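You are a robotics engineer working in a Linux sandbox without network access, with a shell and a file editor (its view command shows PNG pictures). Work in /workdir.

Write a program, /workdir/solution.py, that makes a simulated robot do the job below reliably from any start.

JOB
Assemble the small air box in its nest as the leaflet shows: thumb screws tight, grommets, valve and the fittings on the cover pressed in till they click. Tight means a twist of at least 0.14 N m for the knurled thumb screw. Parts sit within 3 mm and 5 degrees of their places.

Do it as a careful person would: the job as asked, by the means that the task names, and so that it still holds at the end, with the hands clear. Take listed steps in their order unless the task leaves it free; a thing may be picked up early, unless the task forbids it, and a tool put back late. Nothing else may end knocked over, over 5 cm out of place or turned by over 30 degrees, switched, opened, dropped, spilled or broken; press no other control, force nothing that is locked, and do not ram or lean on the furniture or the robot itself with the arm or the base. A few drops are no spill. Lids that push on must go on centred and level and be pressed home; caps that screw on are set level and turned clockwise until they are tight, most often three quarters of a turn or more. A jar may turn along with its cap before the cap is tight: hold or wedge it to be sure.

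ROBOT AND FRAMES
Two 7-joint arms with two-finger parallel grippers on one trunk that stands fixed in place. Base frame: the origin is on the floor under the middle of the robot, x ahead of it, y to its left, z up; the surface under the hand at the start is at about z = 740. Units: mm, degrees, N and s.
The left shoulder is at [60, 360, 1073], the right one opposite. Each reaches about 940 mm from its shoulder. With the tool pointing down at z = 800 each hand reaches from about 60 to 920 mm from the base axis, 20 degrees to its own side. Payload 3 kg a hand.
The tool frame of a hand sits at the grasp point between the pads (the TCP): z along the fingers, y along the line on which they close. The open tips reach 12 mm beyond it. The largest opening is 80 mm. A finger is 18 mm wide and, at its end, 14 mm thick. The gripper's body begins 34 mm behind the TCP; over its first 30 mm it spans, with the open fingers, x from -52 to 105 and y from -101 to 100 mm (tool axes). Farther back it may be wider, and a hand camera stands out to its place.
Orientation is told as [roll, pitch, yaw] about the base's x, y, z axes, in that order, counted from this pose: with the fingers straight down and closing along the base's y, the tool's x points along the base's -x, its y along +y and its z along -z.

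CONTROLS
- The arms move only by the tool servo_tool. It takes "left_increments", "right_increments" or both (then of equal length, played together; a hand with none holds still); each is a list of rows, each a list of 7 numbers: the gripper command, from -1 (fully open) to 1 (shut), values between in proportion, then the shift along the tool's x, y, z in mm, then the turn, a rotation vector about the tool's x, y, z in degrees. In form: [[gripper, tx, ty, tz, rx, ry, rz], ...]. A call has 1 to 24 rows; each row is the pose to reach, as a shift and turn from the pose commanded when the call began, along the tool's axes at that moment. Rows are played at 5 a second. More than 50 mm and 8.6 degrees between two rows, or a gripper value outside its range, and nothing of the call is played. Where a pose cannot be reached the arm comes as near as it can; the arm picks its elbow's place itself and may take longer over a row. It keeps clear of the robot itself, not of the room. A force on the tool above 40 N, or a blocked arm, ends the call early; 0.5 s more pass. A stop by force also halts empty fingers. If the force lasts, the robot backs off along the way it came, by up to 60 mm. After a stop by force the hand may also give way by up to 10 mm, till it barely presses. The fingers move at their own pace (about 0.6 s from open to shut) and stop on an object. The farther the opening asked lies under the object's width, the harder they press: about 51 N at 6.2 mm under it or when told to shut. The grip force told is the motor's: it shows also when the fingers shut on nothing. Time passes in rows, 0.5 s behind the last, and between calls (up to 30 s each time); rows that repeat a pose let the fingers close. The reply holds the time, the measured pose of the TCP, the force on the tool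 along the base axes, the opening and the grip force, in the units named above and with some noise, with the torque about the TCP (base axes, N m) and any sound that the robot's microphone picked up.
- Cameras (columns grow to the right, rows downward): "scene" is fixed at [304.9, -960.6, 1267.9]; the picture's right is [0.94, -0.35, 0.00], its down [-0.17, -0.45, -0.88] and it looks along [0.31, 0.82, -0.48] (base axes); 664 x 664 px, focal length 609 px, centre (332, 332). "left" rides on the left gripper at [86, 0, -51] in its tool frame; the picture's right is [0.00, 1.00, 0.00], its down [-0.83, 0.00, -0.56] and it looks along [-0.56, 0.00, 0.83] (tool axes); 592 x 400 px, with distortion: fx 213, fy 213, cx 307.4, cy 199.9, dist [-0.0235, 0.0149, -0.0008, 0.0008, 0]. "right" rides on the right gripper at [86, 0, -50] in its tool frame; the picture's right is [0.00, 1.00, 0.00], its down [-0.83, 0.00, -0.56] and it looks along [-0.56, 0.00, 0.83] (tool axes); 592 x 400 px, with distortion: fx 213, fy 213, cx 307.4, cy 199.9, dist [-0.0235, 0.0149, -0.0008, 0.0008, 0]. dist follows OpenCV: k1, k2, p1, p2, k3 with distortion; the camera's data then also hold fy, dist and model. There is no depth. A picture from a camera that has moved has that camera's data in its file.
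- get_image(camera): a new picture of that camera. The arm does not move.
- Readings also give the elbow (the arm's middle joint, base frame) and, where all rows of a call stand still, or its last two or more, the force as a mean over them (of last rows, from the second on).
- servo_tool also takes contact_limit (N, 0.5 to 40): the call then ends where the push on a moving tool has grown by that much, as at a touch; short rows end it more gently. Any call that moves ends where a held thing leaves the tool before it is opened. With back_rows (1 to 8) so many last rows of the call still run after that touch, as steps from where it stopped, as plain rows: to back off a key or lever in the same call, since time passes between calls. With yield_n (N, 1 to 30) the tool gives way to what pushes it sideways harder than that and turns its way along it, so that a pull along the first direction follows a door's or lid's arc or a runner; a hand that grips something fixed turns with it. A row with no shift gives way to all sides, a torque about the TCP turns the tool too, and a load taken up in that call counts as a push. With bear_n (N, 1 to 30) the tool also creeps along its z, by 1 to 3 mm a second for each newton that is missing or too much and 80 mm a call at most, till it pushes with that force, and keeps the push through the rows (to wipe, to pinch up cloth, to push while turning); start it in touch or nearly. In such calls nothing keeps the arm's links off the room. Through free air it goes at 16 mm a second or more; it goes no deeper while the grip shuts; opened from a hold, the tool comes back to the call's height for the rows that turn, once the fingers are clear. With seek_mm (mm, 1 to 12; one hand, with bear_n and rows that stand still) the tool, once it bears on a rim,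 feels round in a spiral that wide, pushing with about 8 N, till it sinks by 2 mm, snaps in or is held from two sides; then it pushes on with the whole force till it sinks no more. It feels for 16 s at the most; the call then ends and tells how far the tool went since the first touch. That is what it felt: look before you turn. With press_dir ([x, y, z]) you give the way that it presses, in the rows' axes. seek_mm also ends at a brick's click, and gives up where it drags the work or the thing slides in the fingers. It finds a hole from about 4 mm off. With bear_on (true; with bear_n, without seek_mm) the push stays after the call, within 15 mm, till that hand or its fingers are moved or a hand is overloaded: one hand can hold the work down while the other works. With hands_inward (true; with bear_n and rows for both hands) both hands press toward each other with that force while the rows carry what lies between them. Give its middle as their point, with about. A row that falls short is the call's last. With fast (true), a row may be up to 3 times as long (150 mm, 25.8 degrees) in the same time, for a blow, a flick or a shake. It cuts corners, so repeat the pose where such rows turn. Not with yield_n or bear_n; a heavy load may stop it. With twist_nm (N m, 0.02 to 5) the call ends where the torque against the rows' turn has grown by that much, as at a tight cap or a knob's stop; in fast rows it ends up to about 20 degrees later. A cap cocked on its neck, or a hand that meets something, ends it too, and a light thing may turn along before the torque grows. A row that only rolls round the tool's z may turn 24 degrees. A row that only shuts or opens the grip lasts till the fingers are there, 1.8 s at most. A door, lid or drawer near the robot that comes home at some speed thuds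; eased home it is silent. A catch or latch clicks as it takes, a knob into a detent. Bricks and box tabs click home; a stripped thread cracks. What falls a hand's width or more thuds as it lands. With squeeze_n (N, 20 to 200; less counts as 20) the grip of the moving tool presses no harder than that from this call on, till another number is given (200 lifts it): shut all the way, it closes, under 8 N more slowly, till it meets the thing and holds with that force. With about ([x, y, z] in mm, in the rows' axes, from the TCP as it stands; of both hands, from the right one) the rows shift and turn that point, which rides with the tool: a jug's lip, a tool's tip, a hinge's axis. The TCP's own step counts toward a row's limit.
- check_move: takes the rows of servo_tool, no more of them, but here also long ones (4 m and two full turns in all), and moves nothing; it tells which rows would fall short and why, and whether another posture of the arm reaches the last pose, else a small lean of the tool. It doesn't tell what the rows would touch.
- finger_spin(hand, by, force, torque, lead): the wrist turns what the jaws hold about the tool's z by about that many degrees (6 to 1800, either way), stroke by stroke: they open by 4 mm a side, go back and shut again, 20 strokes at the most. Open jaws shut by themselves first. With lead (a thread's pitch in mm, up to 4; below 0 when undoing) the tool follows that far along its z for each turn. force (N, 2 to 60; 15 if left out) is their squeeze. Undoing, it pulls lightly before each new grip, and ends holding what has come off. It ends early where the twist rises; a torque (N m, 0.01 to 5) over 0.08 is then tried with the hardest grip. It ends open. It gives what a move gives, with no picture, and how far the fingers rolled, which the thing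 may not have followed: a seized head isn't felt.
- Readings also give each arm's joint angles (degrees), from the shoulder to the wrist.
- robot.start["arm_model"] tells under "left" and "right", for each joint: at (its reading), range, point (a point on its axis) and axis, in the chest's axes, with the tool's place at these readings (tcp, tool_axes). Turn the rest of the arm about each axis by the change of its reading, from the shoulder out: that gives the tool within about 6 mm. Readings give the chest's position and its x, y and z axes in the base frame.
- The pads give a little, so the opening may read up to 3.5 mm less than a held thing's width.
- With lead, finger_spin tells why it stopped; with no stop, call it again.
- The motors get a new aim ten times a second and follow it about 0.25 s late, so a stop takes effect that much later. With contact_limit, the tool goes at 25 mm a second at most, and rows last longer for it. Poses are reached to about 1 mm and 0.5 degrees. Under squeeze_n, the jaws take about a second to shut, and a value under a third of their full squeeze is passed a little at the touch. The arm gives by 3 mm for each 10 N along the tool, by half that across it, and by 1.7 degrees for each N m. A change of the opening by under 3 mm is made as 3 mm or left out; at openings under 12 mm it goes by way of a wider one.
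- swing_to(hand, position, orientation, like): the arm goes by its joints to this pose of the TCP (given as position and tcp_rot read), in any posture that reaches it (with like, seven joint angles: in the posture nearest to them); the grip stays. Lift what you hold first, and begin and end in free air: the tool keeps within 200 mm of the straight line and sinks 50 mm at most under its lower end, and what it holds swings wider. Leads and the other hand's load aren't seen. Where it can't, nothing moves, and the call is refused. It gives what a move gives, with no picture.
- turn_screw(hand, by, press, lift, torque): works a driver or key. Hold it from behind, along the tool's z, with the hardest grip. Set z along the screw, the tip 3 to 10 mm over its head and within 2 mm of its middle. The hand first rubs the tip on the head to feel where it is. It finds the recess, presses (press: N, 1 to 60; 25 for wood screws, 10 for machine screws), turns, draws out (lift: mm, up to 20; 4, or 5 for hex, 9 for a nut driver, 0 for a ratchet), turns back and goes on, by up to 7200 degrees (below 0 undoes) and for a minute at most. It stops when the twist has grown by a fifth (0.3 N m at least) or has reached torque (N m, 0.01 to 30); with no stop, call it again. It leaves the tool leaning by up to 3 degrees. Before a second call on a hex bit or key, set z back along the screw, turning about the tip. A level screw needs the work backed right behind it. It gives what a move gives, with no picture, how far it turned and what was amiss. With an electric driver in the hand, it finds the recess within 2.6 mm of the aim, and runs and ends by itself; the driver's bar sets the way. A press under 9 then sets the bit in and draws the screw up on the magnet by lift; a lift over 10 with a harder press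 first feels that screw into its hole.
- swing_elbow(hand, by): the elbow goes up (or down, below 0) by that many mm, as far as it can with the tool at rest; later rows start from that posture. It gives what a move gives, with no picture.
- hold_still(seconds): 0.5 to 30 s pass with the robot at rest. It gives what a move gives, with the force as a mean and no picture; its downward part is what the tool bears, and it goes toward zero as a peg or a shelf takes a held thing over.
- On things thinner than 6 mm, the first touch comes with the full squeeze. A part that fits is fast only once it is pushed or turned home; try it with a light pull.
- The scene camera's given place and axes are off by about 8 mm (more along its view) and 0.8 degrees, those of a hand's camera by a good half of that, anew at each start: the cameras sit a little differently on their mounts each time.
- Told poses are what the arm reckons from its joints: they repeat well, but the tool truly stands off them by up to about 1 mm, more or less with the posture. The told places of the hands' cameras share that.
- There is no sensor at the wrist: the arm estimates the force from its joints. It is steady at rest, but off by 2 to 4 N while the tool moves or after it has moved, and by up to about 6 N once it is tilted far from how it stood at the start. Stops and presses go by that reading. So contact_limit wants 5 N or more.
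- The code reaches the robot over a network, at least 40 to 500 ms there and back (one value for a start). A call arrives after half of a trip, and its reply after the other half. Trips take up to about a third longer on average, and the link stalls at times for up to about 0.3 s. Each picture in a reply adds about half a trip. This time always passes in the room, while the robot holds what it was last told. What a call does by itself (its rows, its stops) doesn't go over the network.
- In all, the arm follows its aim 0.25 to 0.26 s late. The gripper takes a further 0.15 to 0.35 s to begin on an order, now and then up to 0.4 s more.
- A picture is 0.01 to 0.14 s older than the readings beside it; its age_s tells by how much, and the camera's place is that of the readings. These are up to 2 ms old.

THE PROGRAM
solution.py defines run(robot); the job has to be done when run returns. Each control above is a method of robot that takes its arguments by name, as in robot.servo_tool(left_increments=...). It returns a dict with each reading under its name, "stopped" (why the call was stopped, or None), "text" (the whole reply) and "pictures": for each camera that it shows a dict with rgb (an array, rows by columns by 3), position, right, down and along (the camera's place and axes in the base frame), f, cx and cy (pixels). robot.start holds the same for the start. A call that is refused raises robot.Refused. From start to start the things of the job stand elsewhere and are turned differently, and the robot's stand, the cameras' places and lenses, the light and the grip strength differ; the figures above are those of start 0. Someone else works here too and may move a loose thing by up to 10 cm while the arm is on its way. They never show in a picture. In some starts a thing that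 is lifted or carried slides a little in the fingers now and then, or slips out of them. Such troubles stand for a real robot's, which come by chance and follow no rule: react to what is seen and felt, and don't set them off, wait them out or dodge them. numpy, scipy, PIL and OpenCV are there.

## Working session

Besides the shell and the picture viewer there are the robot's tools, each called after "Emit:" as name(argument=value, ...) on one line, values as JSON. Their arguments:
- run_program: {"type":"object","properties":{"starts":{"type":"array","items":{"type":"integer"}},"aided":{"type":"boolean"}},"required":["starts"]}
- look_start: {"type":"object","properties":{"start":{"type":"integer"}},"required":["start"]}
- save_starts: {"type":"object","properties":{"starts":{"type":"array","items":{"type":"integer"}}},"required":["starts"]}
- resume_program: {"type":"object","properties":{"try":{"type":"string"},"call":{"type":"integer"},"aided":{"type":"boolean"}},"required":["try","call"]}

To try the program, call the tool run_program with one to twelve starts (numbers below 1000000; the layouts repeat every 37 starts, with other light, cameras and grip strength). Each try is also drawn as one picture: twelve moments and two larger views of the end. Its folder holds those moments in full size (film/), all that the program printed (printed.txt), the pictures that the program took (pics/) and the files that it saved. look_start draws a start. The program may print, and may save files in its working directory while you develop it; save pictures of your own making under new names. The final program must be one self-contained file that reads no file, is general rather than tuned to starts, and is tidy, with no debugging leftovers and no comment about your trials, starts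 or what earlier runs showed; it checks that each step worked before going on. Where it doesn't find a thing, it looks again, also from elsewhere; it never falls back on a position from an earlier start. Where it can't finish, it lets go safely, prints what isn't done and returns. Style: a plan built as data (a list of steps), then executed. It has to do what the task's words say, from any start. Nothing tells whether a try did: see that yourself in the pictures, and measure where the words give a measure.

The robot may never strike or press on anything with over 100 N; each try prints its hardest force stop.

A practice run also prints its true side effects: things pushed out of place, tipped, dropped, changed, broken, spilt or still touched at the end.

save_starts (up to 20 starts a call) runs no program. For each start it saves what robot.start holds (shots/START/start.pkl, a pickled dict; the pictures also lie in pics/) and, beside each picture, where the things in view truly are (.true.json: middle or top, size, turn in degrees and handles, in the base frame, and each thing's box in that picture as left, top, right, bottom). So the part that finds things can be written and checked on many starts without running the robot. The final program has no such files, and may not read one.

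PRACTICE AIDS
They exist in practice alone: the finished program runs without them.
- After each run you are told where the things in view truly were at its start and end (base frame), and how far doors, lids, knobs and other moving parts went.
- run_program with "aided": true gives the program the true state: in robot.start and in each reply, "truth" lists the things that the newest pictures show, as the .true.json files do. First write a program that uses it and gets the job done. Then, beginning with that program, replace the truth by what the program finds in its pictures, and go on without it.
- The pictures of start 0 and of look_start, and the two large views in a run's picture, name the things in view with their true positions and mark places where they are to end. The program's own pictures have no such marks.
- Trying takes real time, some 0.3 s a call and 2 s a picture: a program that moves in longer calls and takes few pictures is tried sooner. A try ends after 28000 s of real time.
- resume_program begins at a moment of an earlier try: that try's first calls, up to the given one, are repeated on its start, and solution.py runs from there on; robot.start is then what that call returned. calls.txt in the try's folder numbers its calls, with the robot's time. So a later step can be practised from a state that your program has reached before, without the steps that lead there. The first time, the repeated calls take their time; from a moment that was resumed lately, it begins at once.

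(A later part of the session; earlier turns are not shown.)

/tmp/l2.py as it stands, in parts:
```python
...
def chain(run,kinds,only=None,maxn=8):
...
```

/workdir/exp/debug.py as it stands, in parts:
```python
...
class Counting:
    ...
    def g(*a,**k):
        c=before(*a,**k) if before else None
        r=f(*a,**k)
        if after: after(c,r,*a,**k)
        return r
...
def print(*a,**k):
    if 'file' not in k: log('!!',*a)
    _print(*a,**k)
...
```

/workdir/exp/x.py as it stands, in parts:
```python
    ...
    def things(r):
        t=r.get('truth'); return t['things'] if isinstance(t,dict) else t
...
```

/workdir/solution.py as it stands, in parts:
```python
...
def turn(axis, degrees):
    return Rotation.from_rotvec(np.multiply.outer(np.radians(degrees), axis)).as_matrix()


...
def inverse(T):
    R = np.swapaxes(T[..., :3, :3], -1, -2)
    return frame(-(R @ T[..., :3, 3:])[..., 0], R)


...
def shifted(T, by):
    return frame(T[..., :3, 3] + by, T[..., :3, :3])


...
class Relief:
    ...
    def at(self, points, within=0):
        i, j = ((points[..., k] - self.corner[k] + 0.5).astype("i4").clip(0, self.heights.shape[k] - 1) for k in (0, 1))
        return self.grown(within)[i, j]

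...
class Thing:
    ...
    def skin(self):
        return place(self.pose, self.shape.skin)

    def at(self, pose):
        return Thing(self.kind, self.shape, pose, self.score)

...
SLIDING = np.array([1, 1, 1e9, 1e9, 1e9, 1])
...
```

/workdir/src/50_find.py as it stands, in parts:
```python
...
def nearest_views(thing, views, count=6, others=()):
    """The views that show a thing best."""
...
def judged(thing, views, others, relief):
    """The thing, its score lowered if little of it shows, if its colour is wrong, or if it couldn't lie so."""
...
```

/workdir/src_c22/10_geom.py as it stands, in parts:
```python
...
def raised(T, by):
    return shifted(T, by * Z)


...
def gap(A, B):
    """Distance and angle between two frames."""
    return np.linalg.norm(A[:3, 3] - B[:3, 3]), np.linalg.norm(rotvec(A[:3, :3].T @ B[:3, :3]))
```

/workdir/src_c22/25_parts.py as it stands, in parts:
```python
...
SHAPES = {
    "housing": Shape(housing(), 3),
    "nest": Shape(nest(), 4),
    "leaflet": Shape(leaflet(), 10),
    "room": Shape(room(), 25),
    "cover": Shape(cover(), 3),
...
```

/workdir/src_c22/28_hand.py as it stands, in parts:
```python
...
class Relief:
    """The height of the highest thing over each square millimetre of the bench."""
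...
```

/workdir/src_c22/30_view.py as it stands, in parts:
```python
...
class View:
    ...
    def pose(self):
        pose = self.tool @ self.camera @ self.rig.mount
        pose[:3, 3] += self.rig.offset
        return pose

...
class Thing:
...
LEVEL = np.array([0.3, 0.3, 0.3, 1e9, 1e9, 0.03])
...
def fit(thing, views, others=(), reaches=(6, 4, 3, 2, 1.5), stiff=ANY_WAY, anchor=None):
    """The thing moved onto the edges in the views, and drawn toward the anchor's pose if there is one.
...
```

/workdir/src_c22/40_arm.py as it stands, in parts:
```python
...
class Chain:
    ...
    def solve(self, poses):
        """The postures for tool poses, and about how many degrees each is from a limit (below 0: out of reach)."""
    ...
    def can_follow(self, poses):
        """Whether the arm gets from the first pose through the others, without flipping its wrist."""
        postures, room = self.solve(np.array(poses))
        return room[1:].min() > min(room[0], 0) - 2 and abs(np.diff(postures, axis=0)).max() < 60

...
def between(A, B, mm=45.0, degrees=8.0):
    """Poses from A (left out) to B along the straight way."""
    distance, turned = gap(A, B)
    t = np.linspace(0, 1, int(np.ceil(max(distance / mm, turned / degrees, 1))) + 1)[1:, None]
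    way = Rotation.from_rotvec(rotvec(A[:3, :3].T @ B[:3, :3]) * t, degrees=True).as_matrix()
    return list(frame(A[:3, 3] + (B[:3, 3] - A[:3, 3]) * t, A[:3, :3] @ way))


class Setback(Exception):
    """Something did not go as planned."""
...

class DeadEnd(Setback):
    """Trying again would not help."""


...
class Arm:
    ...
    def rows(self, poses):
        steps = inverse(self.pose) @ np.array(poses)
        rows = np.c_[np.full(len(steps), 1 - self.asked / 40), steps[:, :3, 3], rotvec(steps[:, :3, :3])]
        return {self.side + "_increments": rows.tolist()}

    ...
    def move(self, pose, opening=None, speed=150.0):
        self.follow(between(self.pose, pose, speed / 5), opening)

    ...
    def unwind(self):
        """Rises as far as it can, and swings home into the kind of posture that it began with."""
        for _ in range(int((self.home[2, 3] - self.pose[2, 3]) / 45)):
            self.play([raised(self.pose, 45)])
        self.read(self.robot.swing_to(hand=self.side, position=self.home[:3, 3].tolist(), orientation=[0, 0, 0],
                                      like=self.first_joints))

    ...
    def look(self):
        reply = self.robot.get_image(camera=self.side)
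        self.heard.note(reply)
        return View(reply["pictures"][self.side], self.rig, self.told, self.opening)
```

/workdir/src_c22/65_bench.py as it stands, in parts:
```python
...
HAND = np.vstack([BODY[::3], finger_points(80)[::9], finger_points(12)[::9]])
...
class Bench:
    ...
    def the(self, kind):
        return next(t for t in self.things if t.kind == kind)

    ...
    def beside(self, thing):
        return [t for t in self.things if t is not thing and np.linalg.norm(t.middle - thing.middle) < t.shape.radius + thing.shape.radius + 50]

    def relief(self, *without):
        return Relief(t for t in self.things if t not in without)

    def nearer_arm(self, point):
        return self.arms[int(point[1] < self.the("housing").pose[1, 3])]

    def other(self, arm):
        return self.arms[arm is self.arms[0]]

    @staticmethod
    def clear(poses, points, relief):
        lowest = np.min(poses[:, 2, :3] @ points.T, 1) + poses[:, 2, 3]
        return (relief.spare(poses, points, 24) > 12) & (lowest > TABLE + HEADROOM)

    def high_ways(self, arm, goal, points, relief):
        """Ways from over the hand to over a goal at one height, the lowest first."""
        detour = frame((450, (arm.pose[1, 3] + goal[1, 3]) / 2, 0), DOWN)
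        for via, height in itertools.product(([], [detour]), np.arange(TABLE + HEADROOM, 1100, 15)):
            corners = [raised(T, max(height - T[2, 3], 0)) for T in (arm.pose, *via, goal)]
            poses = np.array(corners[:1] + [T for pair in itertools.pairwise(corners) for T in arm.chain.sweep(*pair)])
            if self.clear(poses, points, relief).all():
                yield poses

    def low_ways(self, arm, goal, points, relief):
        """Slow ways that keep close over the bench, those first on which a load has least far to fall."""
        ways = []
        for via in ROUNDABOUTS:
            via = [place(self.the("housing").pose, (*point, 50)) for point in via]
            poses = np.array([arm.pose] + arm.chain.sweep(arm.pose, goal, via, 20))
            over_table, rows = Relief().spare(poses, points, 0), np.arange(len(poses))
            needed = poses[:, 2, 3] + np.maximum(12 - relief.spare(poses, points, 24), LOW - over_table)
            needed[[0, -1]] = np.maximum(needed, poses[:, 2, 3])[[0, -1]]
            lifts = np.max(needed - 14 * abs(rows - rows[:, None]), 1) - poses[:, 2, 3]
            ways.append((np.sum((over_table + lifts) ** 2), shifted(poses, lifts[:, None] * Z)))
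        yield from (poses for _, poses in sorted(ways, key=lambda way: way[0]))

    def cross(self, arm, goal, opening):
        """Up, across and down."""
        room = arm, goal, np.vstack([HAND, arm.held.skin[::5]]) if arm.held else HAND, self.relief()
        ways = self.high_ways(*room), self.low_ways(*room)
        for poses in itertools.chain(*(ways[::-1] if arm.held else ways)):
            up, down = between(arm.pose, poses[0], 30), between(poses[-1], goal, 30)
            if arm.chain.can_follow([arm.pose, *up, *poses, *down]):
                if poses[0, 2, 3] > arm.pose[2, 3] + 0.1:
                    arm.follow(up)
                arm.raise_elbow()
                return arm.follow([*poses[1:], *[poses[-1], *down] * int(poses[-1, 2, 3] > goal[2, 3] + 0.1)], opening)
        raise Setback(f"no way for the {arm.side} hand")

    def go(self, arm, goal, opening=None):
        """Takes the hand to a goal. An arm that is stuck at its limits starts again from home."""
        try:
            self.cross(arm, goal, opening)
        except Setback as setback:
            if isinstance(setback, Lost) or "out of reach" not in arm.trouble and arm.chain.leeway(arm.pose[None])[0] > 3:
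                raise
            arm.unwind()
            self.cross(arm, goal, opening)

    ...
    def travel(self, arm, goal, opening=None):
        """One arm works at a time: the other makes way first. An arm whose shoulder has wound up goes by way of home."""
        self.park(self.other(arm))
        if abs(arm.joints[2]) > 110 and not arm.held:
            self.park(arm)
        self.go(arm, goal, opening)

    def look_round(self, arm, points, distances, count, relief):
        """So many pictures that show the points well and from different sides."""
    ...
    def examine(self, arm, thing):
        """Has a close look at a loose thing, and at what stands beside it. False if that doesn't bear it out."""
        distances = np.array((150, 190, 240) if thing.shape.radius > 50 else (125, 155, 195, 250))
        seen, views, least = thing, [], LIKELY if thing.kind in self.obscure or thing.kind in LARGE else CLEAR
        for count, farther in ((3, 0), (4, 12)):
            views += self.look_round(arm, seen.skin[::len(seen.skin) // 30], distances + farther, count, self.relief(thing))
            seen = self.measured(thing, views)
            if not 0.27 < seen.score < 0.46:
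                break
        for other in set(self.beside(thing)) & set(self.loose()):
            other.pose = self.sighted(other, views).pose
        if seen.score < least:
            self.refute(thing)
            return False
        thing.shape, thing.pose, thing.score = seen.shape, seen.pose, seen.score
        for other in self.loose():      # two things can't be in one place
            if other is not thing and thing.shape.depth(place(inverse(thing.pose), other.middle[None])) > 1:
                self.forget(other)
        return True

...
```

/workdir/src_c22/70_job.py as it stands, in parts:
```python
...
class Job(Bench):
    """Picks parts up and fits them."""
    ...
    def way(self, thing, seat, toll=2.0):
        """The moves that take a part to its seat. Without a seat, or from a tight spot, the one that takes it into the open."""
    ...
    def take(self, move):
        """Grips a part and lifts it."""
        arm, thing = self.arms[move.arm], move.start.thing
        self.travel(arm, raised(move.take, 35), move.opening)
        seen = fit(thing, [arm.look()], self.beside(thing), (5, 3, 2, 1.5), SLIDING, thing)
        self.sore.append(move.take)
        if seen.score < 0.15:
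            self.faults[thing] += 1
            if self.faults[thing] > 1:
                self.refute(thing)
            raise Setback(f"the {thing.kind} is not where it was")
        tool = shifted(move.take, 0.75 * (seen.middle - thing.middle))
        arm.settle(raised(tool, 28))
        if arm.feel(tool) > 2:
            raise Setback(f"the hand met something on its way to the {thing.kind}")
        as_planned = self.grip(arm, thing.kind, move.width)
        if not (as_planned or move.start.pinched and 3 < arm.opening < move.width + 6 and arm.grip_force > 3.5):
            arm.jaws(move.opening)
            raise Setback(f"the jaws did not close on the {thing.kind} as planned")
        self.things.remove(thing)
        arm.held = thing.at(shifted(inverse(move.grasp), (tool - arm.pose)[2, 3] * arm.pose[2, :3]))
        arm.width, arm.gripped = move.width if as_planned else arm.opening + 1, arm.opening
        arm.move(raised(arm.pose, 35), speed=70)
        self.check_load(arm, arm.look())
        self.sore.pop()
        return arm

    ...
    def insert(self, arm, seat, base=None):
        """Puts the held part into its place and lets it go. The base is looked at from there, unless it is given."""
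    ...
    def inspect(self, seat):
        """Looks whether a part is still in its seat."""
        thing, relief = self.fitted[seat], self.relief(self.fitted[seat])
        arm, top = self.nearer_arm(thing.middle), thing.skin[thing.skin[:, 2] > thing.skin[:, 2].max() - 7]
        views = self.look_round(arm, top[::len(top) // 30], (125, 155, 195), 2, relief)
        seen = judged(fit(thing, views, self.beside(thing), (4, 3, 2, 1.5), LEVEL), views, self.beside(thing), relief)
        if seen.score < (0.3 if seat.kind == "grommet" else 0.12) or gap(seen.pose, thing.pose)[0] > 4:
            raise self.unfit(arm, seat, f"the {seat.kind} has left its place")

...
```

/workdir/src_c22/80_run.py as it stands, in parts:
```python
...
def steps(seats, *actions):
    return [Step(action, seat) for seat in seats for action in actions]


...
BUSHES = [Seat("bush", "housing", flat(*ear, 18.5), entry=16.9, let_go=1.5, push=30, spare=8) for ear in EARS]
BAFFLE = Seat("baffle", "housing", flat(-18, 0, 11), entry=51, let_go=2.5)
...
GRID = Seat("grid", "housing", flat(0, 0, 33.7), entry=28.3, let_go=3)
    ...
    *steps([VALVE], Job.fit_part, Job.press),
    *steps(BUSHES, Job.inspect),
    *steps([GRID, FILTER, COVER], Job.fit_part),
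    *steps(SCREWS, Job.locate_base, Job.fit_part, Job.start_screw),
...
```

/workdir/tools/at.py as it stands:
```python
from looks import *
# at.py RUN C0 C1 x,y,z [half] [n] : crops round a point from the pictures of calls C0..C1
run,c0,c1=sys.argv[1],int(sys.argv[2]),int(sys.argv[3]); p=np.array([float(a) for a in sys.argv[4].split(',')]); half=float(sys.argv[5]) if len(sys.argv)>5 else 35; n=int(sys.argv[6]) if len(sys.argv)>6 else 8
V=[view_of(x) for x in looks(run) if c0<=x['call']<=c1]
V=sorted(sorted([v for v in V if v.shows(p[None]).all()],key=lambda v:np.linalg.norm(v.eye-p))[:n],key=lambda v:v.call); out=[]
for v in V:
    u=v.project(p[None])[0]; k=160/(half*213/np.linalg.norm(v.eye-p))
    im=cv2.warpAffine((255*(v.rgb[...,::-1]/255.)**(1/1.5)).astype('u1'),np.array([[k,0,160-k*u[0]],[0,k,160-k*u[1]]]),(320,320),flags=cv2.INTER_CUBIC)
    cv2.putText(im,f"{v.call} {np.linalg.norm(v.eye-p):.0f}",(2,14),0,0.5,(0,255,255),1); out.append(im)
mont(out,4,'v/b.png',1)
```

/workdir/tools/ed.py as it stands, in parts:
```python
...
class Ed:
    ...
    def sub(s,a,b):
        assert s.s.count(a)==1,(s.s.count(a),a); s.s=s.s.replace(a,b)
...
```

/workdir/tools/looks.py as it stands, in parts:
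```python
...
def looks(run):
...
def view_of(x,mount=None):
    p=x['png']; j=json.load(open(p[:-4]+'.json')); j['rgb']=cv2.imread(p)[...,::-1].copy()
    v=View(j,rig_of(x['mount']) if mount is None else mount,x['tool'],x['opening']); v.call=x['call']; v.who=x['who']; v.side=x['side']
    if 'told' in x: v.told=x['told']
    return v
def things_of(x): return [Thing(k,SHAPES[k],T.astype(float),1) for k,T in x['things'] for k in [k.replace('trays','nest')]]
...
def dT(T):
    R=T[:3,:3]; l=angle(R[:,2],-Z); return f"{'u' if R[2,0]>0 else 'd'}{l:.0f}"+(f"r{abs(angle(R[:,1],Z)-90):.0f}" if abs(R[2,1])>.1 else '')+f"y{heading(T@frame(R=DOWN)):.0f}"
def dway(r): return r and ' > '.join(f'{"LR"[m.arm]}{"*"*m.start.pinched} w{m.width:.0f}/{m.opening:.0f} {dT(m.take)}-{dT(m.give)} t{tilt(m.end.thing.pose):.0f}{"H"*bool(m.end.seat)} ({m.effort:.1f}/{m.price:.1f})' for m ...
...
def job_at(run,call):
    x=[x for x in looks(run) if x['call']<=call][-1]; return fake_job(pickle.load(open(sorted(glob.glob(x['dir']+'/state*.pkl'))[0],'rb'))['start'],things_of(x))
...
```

```bash
cd /workdir && grep -n -E "screw|!!" runs/086_start200/log.txt | cut -c1-230 | tail -32; echo; sed -n '/STEP 14/,$p' runs/086_start201/log.txt | grep -E "baffle|way|stroke|drag|stopped" | cut -c1-200 | head -48; echo;  sed -n '/STEP 15/,$p' runs/086_start206/log.txt | grep -E "measured  valve|way|!!" | cut -c1-170 | head -36
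```

```text
500:[1435 3285s] !! fit part (grommet): the grommet had to be drawn into the open first
607:[1701 3759s] !! fit part (grommet): the grommet does not go in
863:[2253 4816s] STEP 23 locate_base screw try 1 cpu 1588
866:[2260 4827s] STEP 24 fit_part screw try 1 cpu 1589
867:[2266 4838s]   measured  screw[748.3 -22.5 764.6] t0 s0.57 local [ 71.9 188.6  24.6] moved 0.2 0 (was s0.64)
884:[2298 4889s] STEP 25 start_screw screw try 1 cpu 1594
895:[2320 4943s] STEP 26 locate_base screw try 1 cpu 1594
898:[2328 4956s] STEP 27 fit_part screw try 1 cpu 1595
901:[2340 4984s]   measured  screw[618.  362.1 747.9] t75 s0.41 local [-312.5   57.7    7.9] moved 4.4 7 (was s0.47)
908:[2354 5006s]   measured  screw[619.1 363.7 747.9] t75 s0.29 local [-314.1   58.8    7.9] moved 2.6 1 (was s0.47)
909:[2354 5006s]   REFUTED screw[621.3 365.  747.7] t75 s0.47
912:[2365 5034s]   measured  screw[ 858.7 -288.4  747.9] t75 s0.45 local [337.6 299.3   7.9] moved 0.7 0 (was s0.53)
915:[2377 5052s]   measured  screw[ 858.5 -288.3  747.9] t75 s0.48 local [337.5 299.1   7.9] moved 0.6 0 (was s0.53)
931:[2418 5115s] STEP 28 start_screw screw try 1 cpu 1605
944:[2440 5168s] STEP 29 locate_base screw try 1 cpu 1605
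948:[2449 5181s] STEP 30 fit_part screw try 1 cpu 1606
951:[2460 5208s]   measured  screw[ 736.7 -117.5  764.1] t90 s0.60 local [166.9 177.1  24.1] moved 1.3 1 (was s0.62)
960:[2487 5283s]   measured  screw[359.5  99.9 747.7] t75 s0.49 local [ -49.9 -200.4    7.7] moved 0.7 1 (was s0.43)
974:[2515 5329s] STEP 31 start_screw screw try 1 cpu 1629
985:[2536 5381s] STEP 32 locate_base screw try 1 cpu 1629
988:[2544 5394s] STEP 33 fit_part screw try 1 cpu 1630
992:[2563 5428s]   stock(8 views): | missing ['screw']
995:[2580 5454s]   stock(8 views): | missing ['screw']
1000:[2602 5505s]   stock(8 views): | missing ['screw']
1003:[2620 5538s]   stock(8 views): | missing ['screw']
1009:[2640 5567s]   stock(8 views): | missing ['screw']
1014:[2659 5600s]   stock(8 views): | missing ['screw']
1020:[2680 5636s]   stock(8 views): screw[481.5  87.6 766.8] t93 s0.30 | missing []
1024:[2691 5689s]   measured  screw[482.9 100.6 776.9] t5 s0.19 local [-50.8 -77.   36.9] moved 16.5 98 (was s0.30)
1025:[2691 5689s]   REFUTED screw[481.5  87.6 766.8] t93 s0.30
1026:[2691 5689s] !! fit part (screw): the search for the screw takes too long
1027:[2693 5696s] !! FAILED at 33 t=5671 cpu=1810 mem=367

[495 913s] STEP 14 fit_part baffle try 1 cpu 210
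[504 930s]   measured  baffle[ 925.2 -170.7  751. ] t0 s0.49 local [270.6 315.5  11. ] moved 0.7 0 (was s0.51)
[504 930s]   way R* w76/80 d34y31-d34y168 t0 (8.1/12.9)
[515 966s] !! fit part (baffle): the jaws did not close on the baffle as planned
[516 967s] STEP 14 fit_part baffle try 2 cpu 225
[525 984s]   measured  baffle[ 937.3 -165.   744.7] t72 s0.62 local [264.9 327.7   4.7] moved 14.8 72 (was s0.49)
[525 984s]   way None
[525 984s]   stroke ('right', 'u58y-135', array([-21.8,  17. ,  21.4]), array([ -5.2, -29.5,   0. ]))
[531 1016s]     dragged [ -5.3 -29.3   0. ] [ 2.1 -2.2  1. ] 
[556 1053s]   stock(8 views): baffle[ 938.1 -165.5  744.7] t72 s0.62 | missing ['screw']
[556 1053s] !! fit part (baffle): the baffle had to be drawn into the open first
[557 1066s] STEP 14 fit_part baffle try 3 cpu 251
[563 1075s]   measured  baffle[ 937.9 -164.7  745. ] t72 s0.61 local [264.6 328.2   5. ] moved 0.9 0 (was s0.62)
[563 1075s]   way None
[563 1075s]   stroke ()
[572 1104s]   way R w12/26 u15y180-u15y-75 t0 (0.5/0.6)
[572 1104s]   way R w12/26 u15y180-u15y-75 t0 (0.5/0.6)
[598 1171s] !! fit part (baffle): there was no way to grip the baffle
[699 1322s]   measured  baffle[ 937.9 -165.2  744.7] t72 s0.63 local [265.1 328.3   4.7] moved 0.6 0 (was s0.61)
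[699 1322s] STEP 14 fit_part baffle try 4 cpu 316
[705 1354s]   measured  baffle[ 938.1 -165.1  744.8] t72 s0.64 local [265.  328.4   4.8] moved 0.5 0 (was s0.61)
[705 1354s]   way None
[705 1354s]   stroke ('right', 'u58y-135', array([-25.1,  18.7,  21.2]), array([-15.6, -88.6,   0. ]))
[710 1385s]     dragged [-16.2 -89.4  -3. ] [ 2.4 -0.7  0.8] 
[735 1422s]   stock(8 views): baffle[ 938.1 -165.2  744.7] t72 s0.65 elbow[ 763.9 -163.   760.8] t90 s0.51 | missing ['screw']
[735 1422s] !! fit part (baffle): the baffle had to be drawn into the open first
[736 1440s] STEP 14 fit_part baffle try 5 cpu 349
[742 1450s]   measured  baffle[ 938.1 -165.   744.9] t72 s0.64 local [264.9 328.5   4.9] moved 0.2 0 (was s0.65)
[742 1450s]   way None
[742 1450s]   stroke ()
[752 1481s]   way R w40/54 u38y-82-u38y-60 t0 (3.0/3.4)
[752 1481s]   way R w40/54 u38y-82-u38y-60 t0 (3.0/3.4)
[780 1563s] !! fit part (baffle): there was no way to grip the baffle
[781 1566s] STEP 14 fit_part baffle try 6 cpu 397
[789 1578s]   measured  baffle[ 938.  -165.2  744.8] t72 s0.64 local [265.1 328.4   4.8] moved 0.2 0 (was s0.64)
[789 1578s]   way None
[789 1578s]   stroke ('right', 'u58y-135', array([-22.9,  15.2,  20.7]), array([-23. , -19.3,   0. ]))
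[795 1608s]     dragged [-23.3 -19.9  -0.4] [ 2.  -1.4  2.9] 
[818 1644s]   stock(8 views): baffle[ 938.4 -165.4  744.7] t72 s0.66 | missing ['screw']
[818 1644s] !! fit part (baffle): the baffle had to be drawn into the open first
[922 1806s]   measured  baffle[ 938.4 -165.4  744.7] t72 s0.63 local [265.3 328.7   4.7] moved 0.1 0 (was s0.66)
[922 1806s] STEP 14 fit_part baffle try 7 cpu 462
[928 1846s]   measured  baffle[ 938.6 -165.4  744.9] t72 s0.64 local [265.3 328.9   4.9] moved 0.2 0 (was s0.66)
[928 1846s]   way None
[928 1846s]   stroke ('right', 'u58y-135', array([-24. ,  19. ,  21.3]), array([-23. , -19.3,   0. ]))
[934 1877s]     dragged [-23.2 -19.6  -0.4] [ 1.7 -2.9  0.5] 
[956 1911s]   stock(8 views): baffle[ 938.5 -165.5  744.7] t72 s0.65 | missing ['screw']
[956 1911s] !! fit part (baffle): the baffle had to be drawn into the open first

[625 1199s]   measured  valve[588. 278. 749.] t0 s0.71 local [-277.9   28.2    9. ] moved 0.3 0 (was s0.59)
[625 1199s]   way L w16/30 u7y-45-u8y-45 t0H (0.6/1.9)
[638 1223s] !! fit part (valve): the valve has slipped from the hand
[669 1274s]   measured  valve[521.8  75.2 758.8] t80 s0.58 local [-75.1 -38.   18.8] moved 0.7 4 (was s0.51)
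[669 1274s]   way None
[695 1347s] !! fit part (valve): the valve had to be drawn into the open first
[705 1367s]   measured  valve[521.9  75.9 759. ] t85 s0.58 local [-75.8 -37.9  19. ] moved 0.9 3 (was s0.53)
[705 1367s]   way None
[737 1442s] !! fit part (valve): the valve had to be drawn into the open first
[830 1582s]   measured  valve[516.1  72.  761.3] t55 s0.50 local [-71.9 -43.7  21.3] moved 4.0 144 (was s0.60)
[846 1626s]   measured  valve[519.2  70.6 759. ] t89 s0.59 local [-70.5 -40.7  19. ] moved 0.2 1 (was s0.60)
[846 1626s]   way None
[880 1711s] !! fit part (valve): the valve had to be drawn into the open first
[890 1733s]   measured  valve[519.7  71.2 759. ] t89 s0.55 local [-71.1 -40.2  19. ] moved 0.8 5 (was s0.52)
[890 1733s]   way None
[918 1814s] !! fit part (valve): the valve had to be drawn into the open first
[930 1835s]   measured  valve[521.6  76.1 758.4] t87 s0.57 local [-76.  -38.3  18.4] moved 1.4 6 (was s0.55)
[930 1835s]   way None
[936 1869s]   way L w10/24 d15y-177-d15y-150 t0 (0.7/0.8)
[936 1869s]   way L w10/24 d15y-177-d15y-150 t0 (0.7/0.8)
[957 1913s] !! fit part (valve): there was no way to grip the valve
[1048 2051s]   measured  valve[521.6  76.2 757.3] t90 s0.46 local [-76.1 -38.2  17.3] moved 1.1 4 (was s0.57)
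[1062 2090s]   measured  valve[522.1  75.5 758.8] t89 s0.59 local [-75.4 -37.7  18.8] moved 1.0 4 (was s0.57)
[1062 2090s]   way None
[1086 2148s] !! fit part (valve): the valve had to be drawn into the open first
[1099 2185s]   measured  valve[521.5  76.2 758.2] t86 s0.58 local [-76.1 -38.4  18.2] moved 1.4 6 (was s0.52)
[1099 2185s]   way None
[1099 2185s] !! fit part (valve): there was no way to grip the valve
[1109 2221s]   measured  valve[521.9  75.3 758.8] t89 s0.57 local [-75.2 -37.9  18.8] moved 1.1 3 (was s0.58)
[1109 2221s]   way None
[1140 2298s] !! fit part (valve): the valve had to be drawn into the open first
[1151 2319s]   measured  valve[522.1  76.  758.8] t86 s0.54 local [-75.9 -37.7  18.8] moved 1.4 7 (was s0.53)
[1151 2319s]   way None
[1177 2386s] !! fit part (valve): the valve had to be drawn into the open first
[1179 2392s] !! FAILED at 15 t=2266 cpu=538 mem=358
```

```bash
cd /workdir; sed -n '/^\[879 /,/STEP 21/p' runs/086_start202/log.txt | grep -E "heard|stopped|!!|STEP|baffle|REFUT" | cut -c1-170 | head -70; export OMP_NUM_THREADS=1; python tools/at.py 086_start202 850 1300 560,118,775 110 12
```

```text
[884 1705s]      stopped: stopped in row 5 (left hand): the force on the tool passed its limit at 40 N (the readings are from after the stop); the commanded pose is now t
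[890 1719s]      stopped: stopped in row 5 (right hand): the force on the tool passed its limit at 41 N (the readings are from after the stop); the commanded pose is now 
[895 1728s]      stopped: stopped in row 6 (right hand): the force on the tool passed its limit at 40 N (the readings are from after the stop); the commanded pose is now 
[909 1758s]   REFUTED bush[525.5 218.1 771. ] t0 s0.46
[909 1758s] !! mend: the bush does not sit as deep as it should
[910 1761s] STEP 2 press grommet try 1 cpu 217
[919 1777s]      stopped: stopped in row 11 (left hand): the force on the tool passed its limit at 41 N (the readings are from after the stop); the commanded pose is now 
[922 1784s]      stopped: stopped in row 5 (left hand): the force on the tool passed its limit at 45 N (the readings are from after the stop); the commanded pose is now t
[925 1790s]      stopped: stopped in row 3 (left hand): the force on the tool passed its limit at 49 N (the readings are from after the stop); the commanded pose is now t
[927 1794s] STEP 7 fit_part bush try 1 cpu 218
[1008 1967s] STEP 8 press bush try 1 cpu 251
[1013 1978s] STEP 13 mend  try 2 cpu 251
[1014 1979s] STEP 16 press valve try 1 cpu 251
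[1026 1995s]      stopped: stopped in row 11 (left hand): the force on the tool passed its limit at 42 N (the readings are from after the stop); the commanded pose is now
[1029 2002s]      stopped: stopped in row 5 (left hand): the force on the tool passed its limit at 47 N (the readings are from after the stop); the commanded pose is now 
[1032 2008s]      stopped: stopped in row 3 (left hand): the force on the tool passed its limit at 50 N (the readings are from after the stop); the commanded pose is now 
[1035 2014s] STEP 17 inspect bush try 1 cpu 252
[1041 2023s] STEP 18 inspect bush try 1 cpu 252
[1048 2042s] STEP 19 inspect bush try 1 cpu 253
[1059 2060s]   REFUTED bush[593.7 -17.9 771. ] t0 s0.50
[1059 2060s] !! inspect (bush): the bush has left its place
[1060 2063s] STEP 6 press grommet try 1 cpu 255
[1067 2075s]      heard snap
[1068 2079s] STEP 11 fit_part bush try 1 cpu 256
[1121 2208s]   REFUTED bush[621.2 -70.3 752.2] t118 s0.58
[1121 2208s] !! fit part (bush): the bush is not where it was set down
[1122 2210s] STEP 11 fit_part bush try 2 cpu 363
[1170 2309s]      stopped: stopped in row 13 (left hand): the held thing left the tool; the commanded pose is now the measured one
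[1170 2313s] !! fit part (bush): the bush has slipped from the hand
[1192 2352s] STEP 11 fit_part bush try 3 cpu 388
[1263 2507s] STEP 12 press bush try 1 cpu 411
[1270 2520s] STEP 19 inspect bush try 2 cpu 411
[1276 2530s] STEP 20 fit_part grid try 1 cpu 412
[1301 2579s]      stopped: stopped in row 5 (left hand): the held thing left the tool; the commanded pose is now the measured one
[1301 2582s] !! fit part (grid): the grid has slipped from the hand
[1326 2618s] STEP 20 fit_part grid try 2 cpu 420
[1346 2651s]   REFUTED grid[887.  254.1 744.5] t0 s0.59
[1421 2783s] STEP 21 fit_part filter try 1 cpu 429
```

View /workdir/v/b.png

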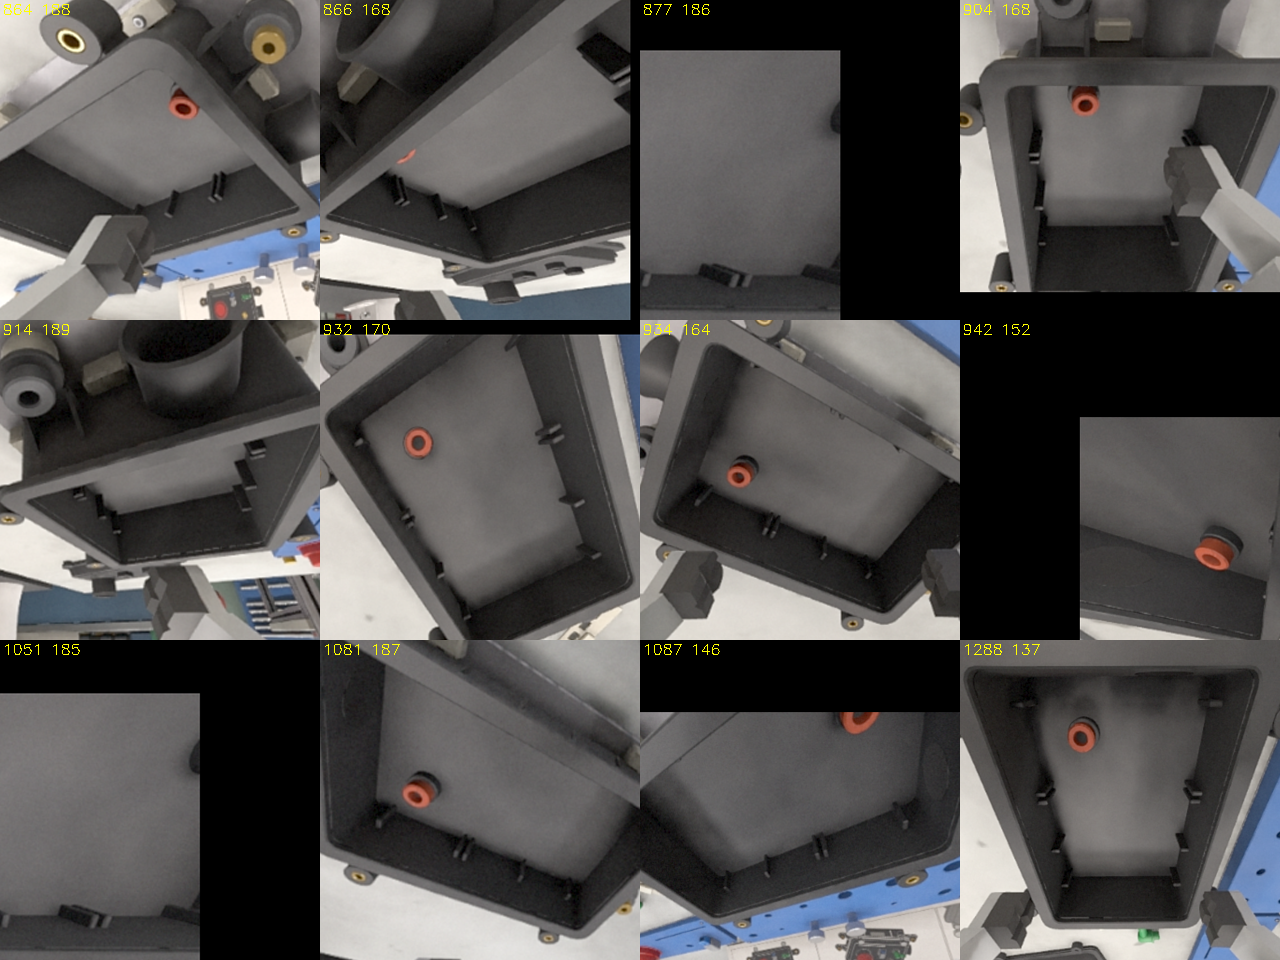

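```bash
cd /workdir; export OMP_NUM_THREADS=1 OPENBLAS_NUM_THREADS=1; cat > /tmp/b1.py <<'E'
import sys; sys.path.insert(0,'/workdir/tools')
from looks import *
for run,c0,c1 in (('086_start202',928,945),('086_start202',1078,1090),('086_start202',505,517),('086_start202',615,634),('086_start206',660,670),('086_start206',880,890)):
    L=[x for x in looks(run) if c0<=x['call']<=c1]; V=[view_of(x) for x in L]; K=things_of(L[-1]); H=K[0]
    t=Thing('baffle',SHAPES['baffle'],H.pose@BAFFLE.pose); O=[k for k in K if k.kind in('housing','nest')]; V=nearest_views(t,V,2,O)
    s=judged(fit(t,V,O,(4,3,2,1.5),LEVEL),V,O,Relief(O)); print(run,c0,len(V),round(s.score,2),gap(s.pose,t.pose))
E
cat > /tmp/b2.py <<'E'
import sys; sys.path.insert(0,'/workdir/tools')
from looks import *
j=job_at('086_start204',1456); t=j.the('sensor'); x=[x for x in looks('086_start204') if x['call']<=1456][-1]
arm=j.arms[1]; arm.told=x['tool']; print(x['side'],x['tool'][:3,3],dT(x['tool']))
w=j.way(t,None); print(dway(w)); goal=raised(w[0].take,35)
print('goal',goal[:3,3],arm.chain.solve(np.array([arm.pose,goal,raised(goal,60),raised(goal,120),raised(goal,200),raised(goal,280)])))
room=arm,goal,HAND,j.relief()
for name,ways in (('high',j.high_ways(*room)),('low',j.low_ways(*room))):
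    for poses in itertools.islice(ways,0,30,3):
        up,down=between(arm.pose,poses[0],30),between(poses[-1],goal,30); p,r=arm.chain.solve(np.array([arm.pose,*up,*poses,*down]))
        print(name,poses[:,2,3].max().round(),r.min().round(1),np.argmin(r),len(r),abs(np.diff(p,axis=0)).max().round())
E
python /tmp/b1.py & python /tmp/b2.py; wait; python tools/at.py 086_start200 2328 2565 619,363,748 40 12
```

```text
086_start202 928 2 0.09 (np.float64(1.614092707431299), np.float64(0.203727984562678))
086_start202 1078 2 0.12 (np.float64(1.0990974624075018), np.float64(0.02364409223708296))
086_start202 505 2 0.69 (np.float64(0.9872605930425254), np.float64(0.09844581873624869))
086_start202 615 2 0.64 (np.float64(0.9792190578482548), np.float64(0.2046154456014773))
086_start206 660 2 0.7 (np.float64(1.0237312541380195), np.float64(0.2410447484741163))
086_start206 880 2 0.6 (np.float64(1.1444457301381412), np.float64(0.12292489027595802))
right [ 838.7 -278.9  918.3] d25y-0
R* w40/53 u51y-114-u49y107 t90 (5.8/6.6)
goal [ 912.19 -281.78  794.43] (array([[ 5.98, 40.66, -5.94, 24.27, 11.02],
       [-0.16, 31.74, 64.59, 46.4 , 74.78],
       [-0.23, 30.69, 63.69, 46.91, 76.04],
       [-0.42, 27.92, 61.43, 48.33, 79.27],
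       [-0.8 , 22.4 , 57.41, 51.45, 85.25],
       [-1.33, 14.89, 52.93, 56.16, 92.53]]), array([23.61,  3.71,  8.64, 11.76, 12.72,  9.77]))
low 1223.0 -6.2 22 38 8.0
low 1223.0 -5172.3 44 89 345.0
low 1223.0 -5185.8 39 83 351.0
```

View /workdir/v/b.png

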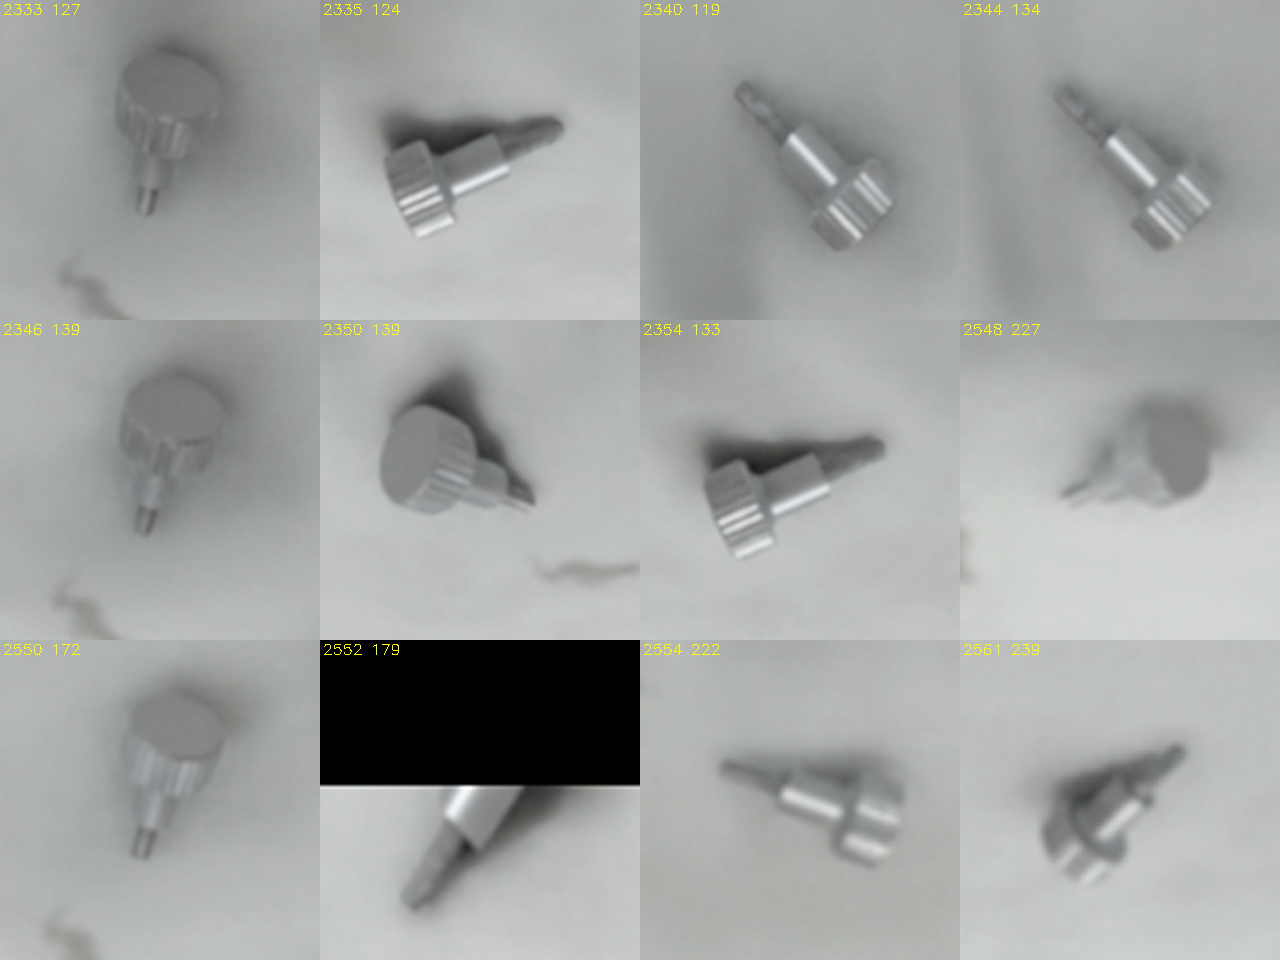

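```bash
cd /workdir && export OMP_NUM_THREADS=1 OPENBLAS_NUM_THREADS=1 && cp -r src src_c23 && python - <<'E'
import sys; sys.path.insert(0,'tools')
from ed import Ed
with Ed('src/40_arm.py') as e:
    e.sub('''class DeadEnd(Setback):''','''class NoWay(Setback):
    """No free way leads to a goal."""


class DeadEnd(Setback):''')
with Ed('src/65_bench.py') as e:
    e.sub('''    def cross(self, arm, goal, opening):
        """Up, across and down."""
        room = arm, goal, np.vstack([HAND, arm.held.skin[::5]]) if arm.held else HAND, self.relief()
''','''    @staticmethod
    def bulk(arm):
        return np.vstack([HAND, arm.held.skin[::5]]) if arm.held else HAND

    def lane(self, arm, pose):
        """A straight way from a pose close beside something tall to where there is room; just the pose if none is needed."""
        points, relief = self.bulk(arm), self.relief()
        for distance, rise, bearing in itertools.product((0, 40, 80, 120), (0.8, 0.3), range(0, 360, 20)):
            poses = np.array([pose] + between(pose, shifted(pose, distance * (turn(Z, bearing) @ X + rise * Z)), 12))
            spare = relief.spare(poses, points, 4)
            if self.clear(raised(poses[-1:], 100), points, relief)[0] and spare.min() >= min(spare[0], 6) and arm.chain.can_follow(poses):
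                return list(poses)
        return [pose]

    def cross(self, arm, goal, opening):
        """Up, across and down."""
        room = arm, goal, self.bulk(arm), self.relief()
''')
    e.sub('''        raise Setback(f"no way for the {arm.side} hand")
''','''        raise NoWay(f"no way for the {arm.side} hand")

    def reach(self, arm, goal, opening):
        """Crosses to a goal, if need be by a lane at either end."""
        try:
            self.cross(arm, goal, opening)
        except NoWay:
            arm.follow(self.lane(arm, arm.pose))
            lane = self.lane(arm, goal)[::-1]
            self.cross(arm, lane[0], opening)
            arm.follow(lane)
''')
    e.sub('''        try:
            self.cross(arm, goal, opening)
        except Setback as setback:''','''        try:
            self.reach(arm, goal, opening)
        except Setback as setback:''')
    e.sub('''            arm.unwind()
            self.cross(arm, goal, opening)''','''            arm.unwind()
            self.reach(arm, goal, opening)''')
    e.sub('''        if seen.score < least:
''','''        if thing.score > 0.44 and np.linalg.norm(seen.middle - thing.middle) < 6:       # it has shown well there before
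            least = 0.27
        if seen.score < least:
''')
with Ed('src/70_job.py') as e:
    e.sub('''        self.travel(arm, raised(move.take, 35), move.opening)
        seen = fit(thing, [arm.look()], self.beside(thing), (5, 3, 2, 1.5), SLIDING, thing)
        self.sore.append(move.take)
''','''        self.sore.append(move.take)
        self.travel(arm, raised(move.take, 35), move.opening)
        seen = fit(thing, [arm.look()], self.beside(thing), (5, 3, 2, 1.5), SLIDING, thing)
''')
    e.sub('''(0.3 if seat.kind == "grommet" else 0.12)''','''(0.3 if seat.kind in ("grommet", "baffle") else 0.12)''')
with Ed('src/80_run.py') as e:
    e.sub('''    *steps(BUSHES, Job.inspect),
    *steps([GRID''','''    *steps([*BUSHES, BAFFLE], Job.inspect),
    *steps([GRID''')
E
cat > /tmp/b2.py <<'E'
import sys; sys.path.insert(0,'/workdir/tools')
from looks import *
j=job_at('086_start204',1456); t=j.the('sensor'); x=[x for x in looks('086_start204') if x['call']<=1456][-1]
arm=j.arms[1]; arm.told=x['tool']
def follow(poses,opening=None):
    P=np.array(poses); print('  follow',len(P),P[-1,:3,3].round(),'top',P[:,2,3].max().round(),'spare4',j.relief().spare(P,j.bulk(arm),4).min().round(),'room',arm.chain.solve(P)[1].min().round()); arm.rows(poses); arm.told=poses[-1]
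arm.follow=follow; arm.raise_elbow=lambda:None
w=j.way(t,None); print(dway(w)); j.reach(arm,raised(w[0].take,35),50)
j.things.remove(t); arm.held=t.at(inverse(w[0].grasp)); print('back'); j.reach(arm,raised(w[0].give,14),None)
E
cat > /tmp/b3.py <<'E'
import sys; sys.path.insert(0,'/workdir/tools')
from looks import *
j=job_at('086_start199',800); H=j.the('housing'); t=j.the('baffle'); j.things=[k for k in j.things if k.kind not in('grid','filter','cover')]; t.pose=H.pose@BAFFLE.pose
for arm in j.arms:
    j.travel=lambda a,g,o=None:print(' view',g[:3,3].round(),dT(g)); arm.look=lambda:None
    top=t.skin[t.skin[:,2]>t.skin[:,2].max()-7]; print(arm.side,len(top),len(j.look_round(arm,top[::len(top)//30],(125,155,195),2,j.relief(t))))
E
python /tmp/b3.py & python /tmp/b2.py; wait; ./mk.sh final; python -c "
import importlib.util as u; s=u.spec_from_file_location('s','solution.py'); m=u.module_from_spec(s); import sys; sys.modules['s']=m; s.loader.exec_module(m); print(len(m.PLAN))"; wc -l solution.py; head -20 solution.py
```

```text
 view [590. -15. 844.] d8y30
 view [619. -61. 843.] d8y-60
left 610 2
 view [608.  -4. 830.] u10y30
 view [550. -32. 850.] d25y180
right 610 2
R* w40/53 u51y-114-u49y107 t90 (5.8/6.6)
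  follow 2 [ 839. -279.  918.] top 918.0 spare4 77.0 room 24.0
  follow 2 [ 839. -279.  971.] top 971.0 spare4 103.0 room 26.0
  follow 23 [ 872. -282.  826.] top 971.0 spare4 67.0 room 23.0
  follow 6 [ 912. -282.  794.] top 826.0 spare4 21.0 room 4.0
back
  follow 6 [ 875. -295.  826.] top 826.0 spare4 35.0 room 4.0
  follow 2 [ 875. -295.  880.] top 880.0 spare4 94.0 room 24.0
  follow 35 [362. -97. 773.] top 866.0 spare4 12.0 room 30.0
  follow 2 [362. -97. 773.] top 773.0 spare4 14.0 room 33.0
54
2477 solution.py
import contextlib
import copy
import functools
import itertools
import re
from collections import Counter
from dataclasses import dataclass
from types import SimpleNamespace

import cv2
import numpy as np
from scipy import ndimage, sparse
from scipy.spatial import KDTree
from scipy.spatial.transform import Rotation

cv2.setNumThreads(1)

# ------------------------------------------------------------------ geometry

X, Y, Z = np.eye(3)
```

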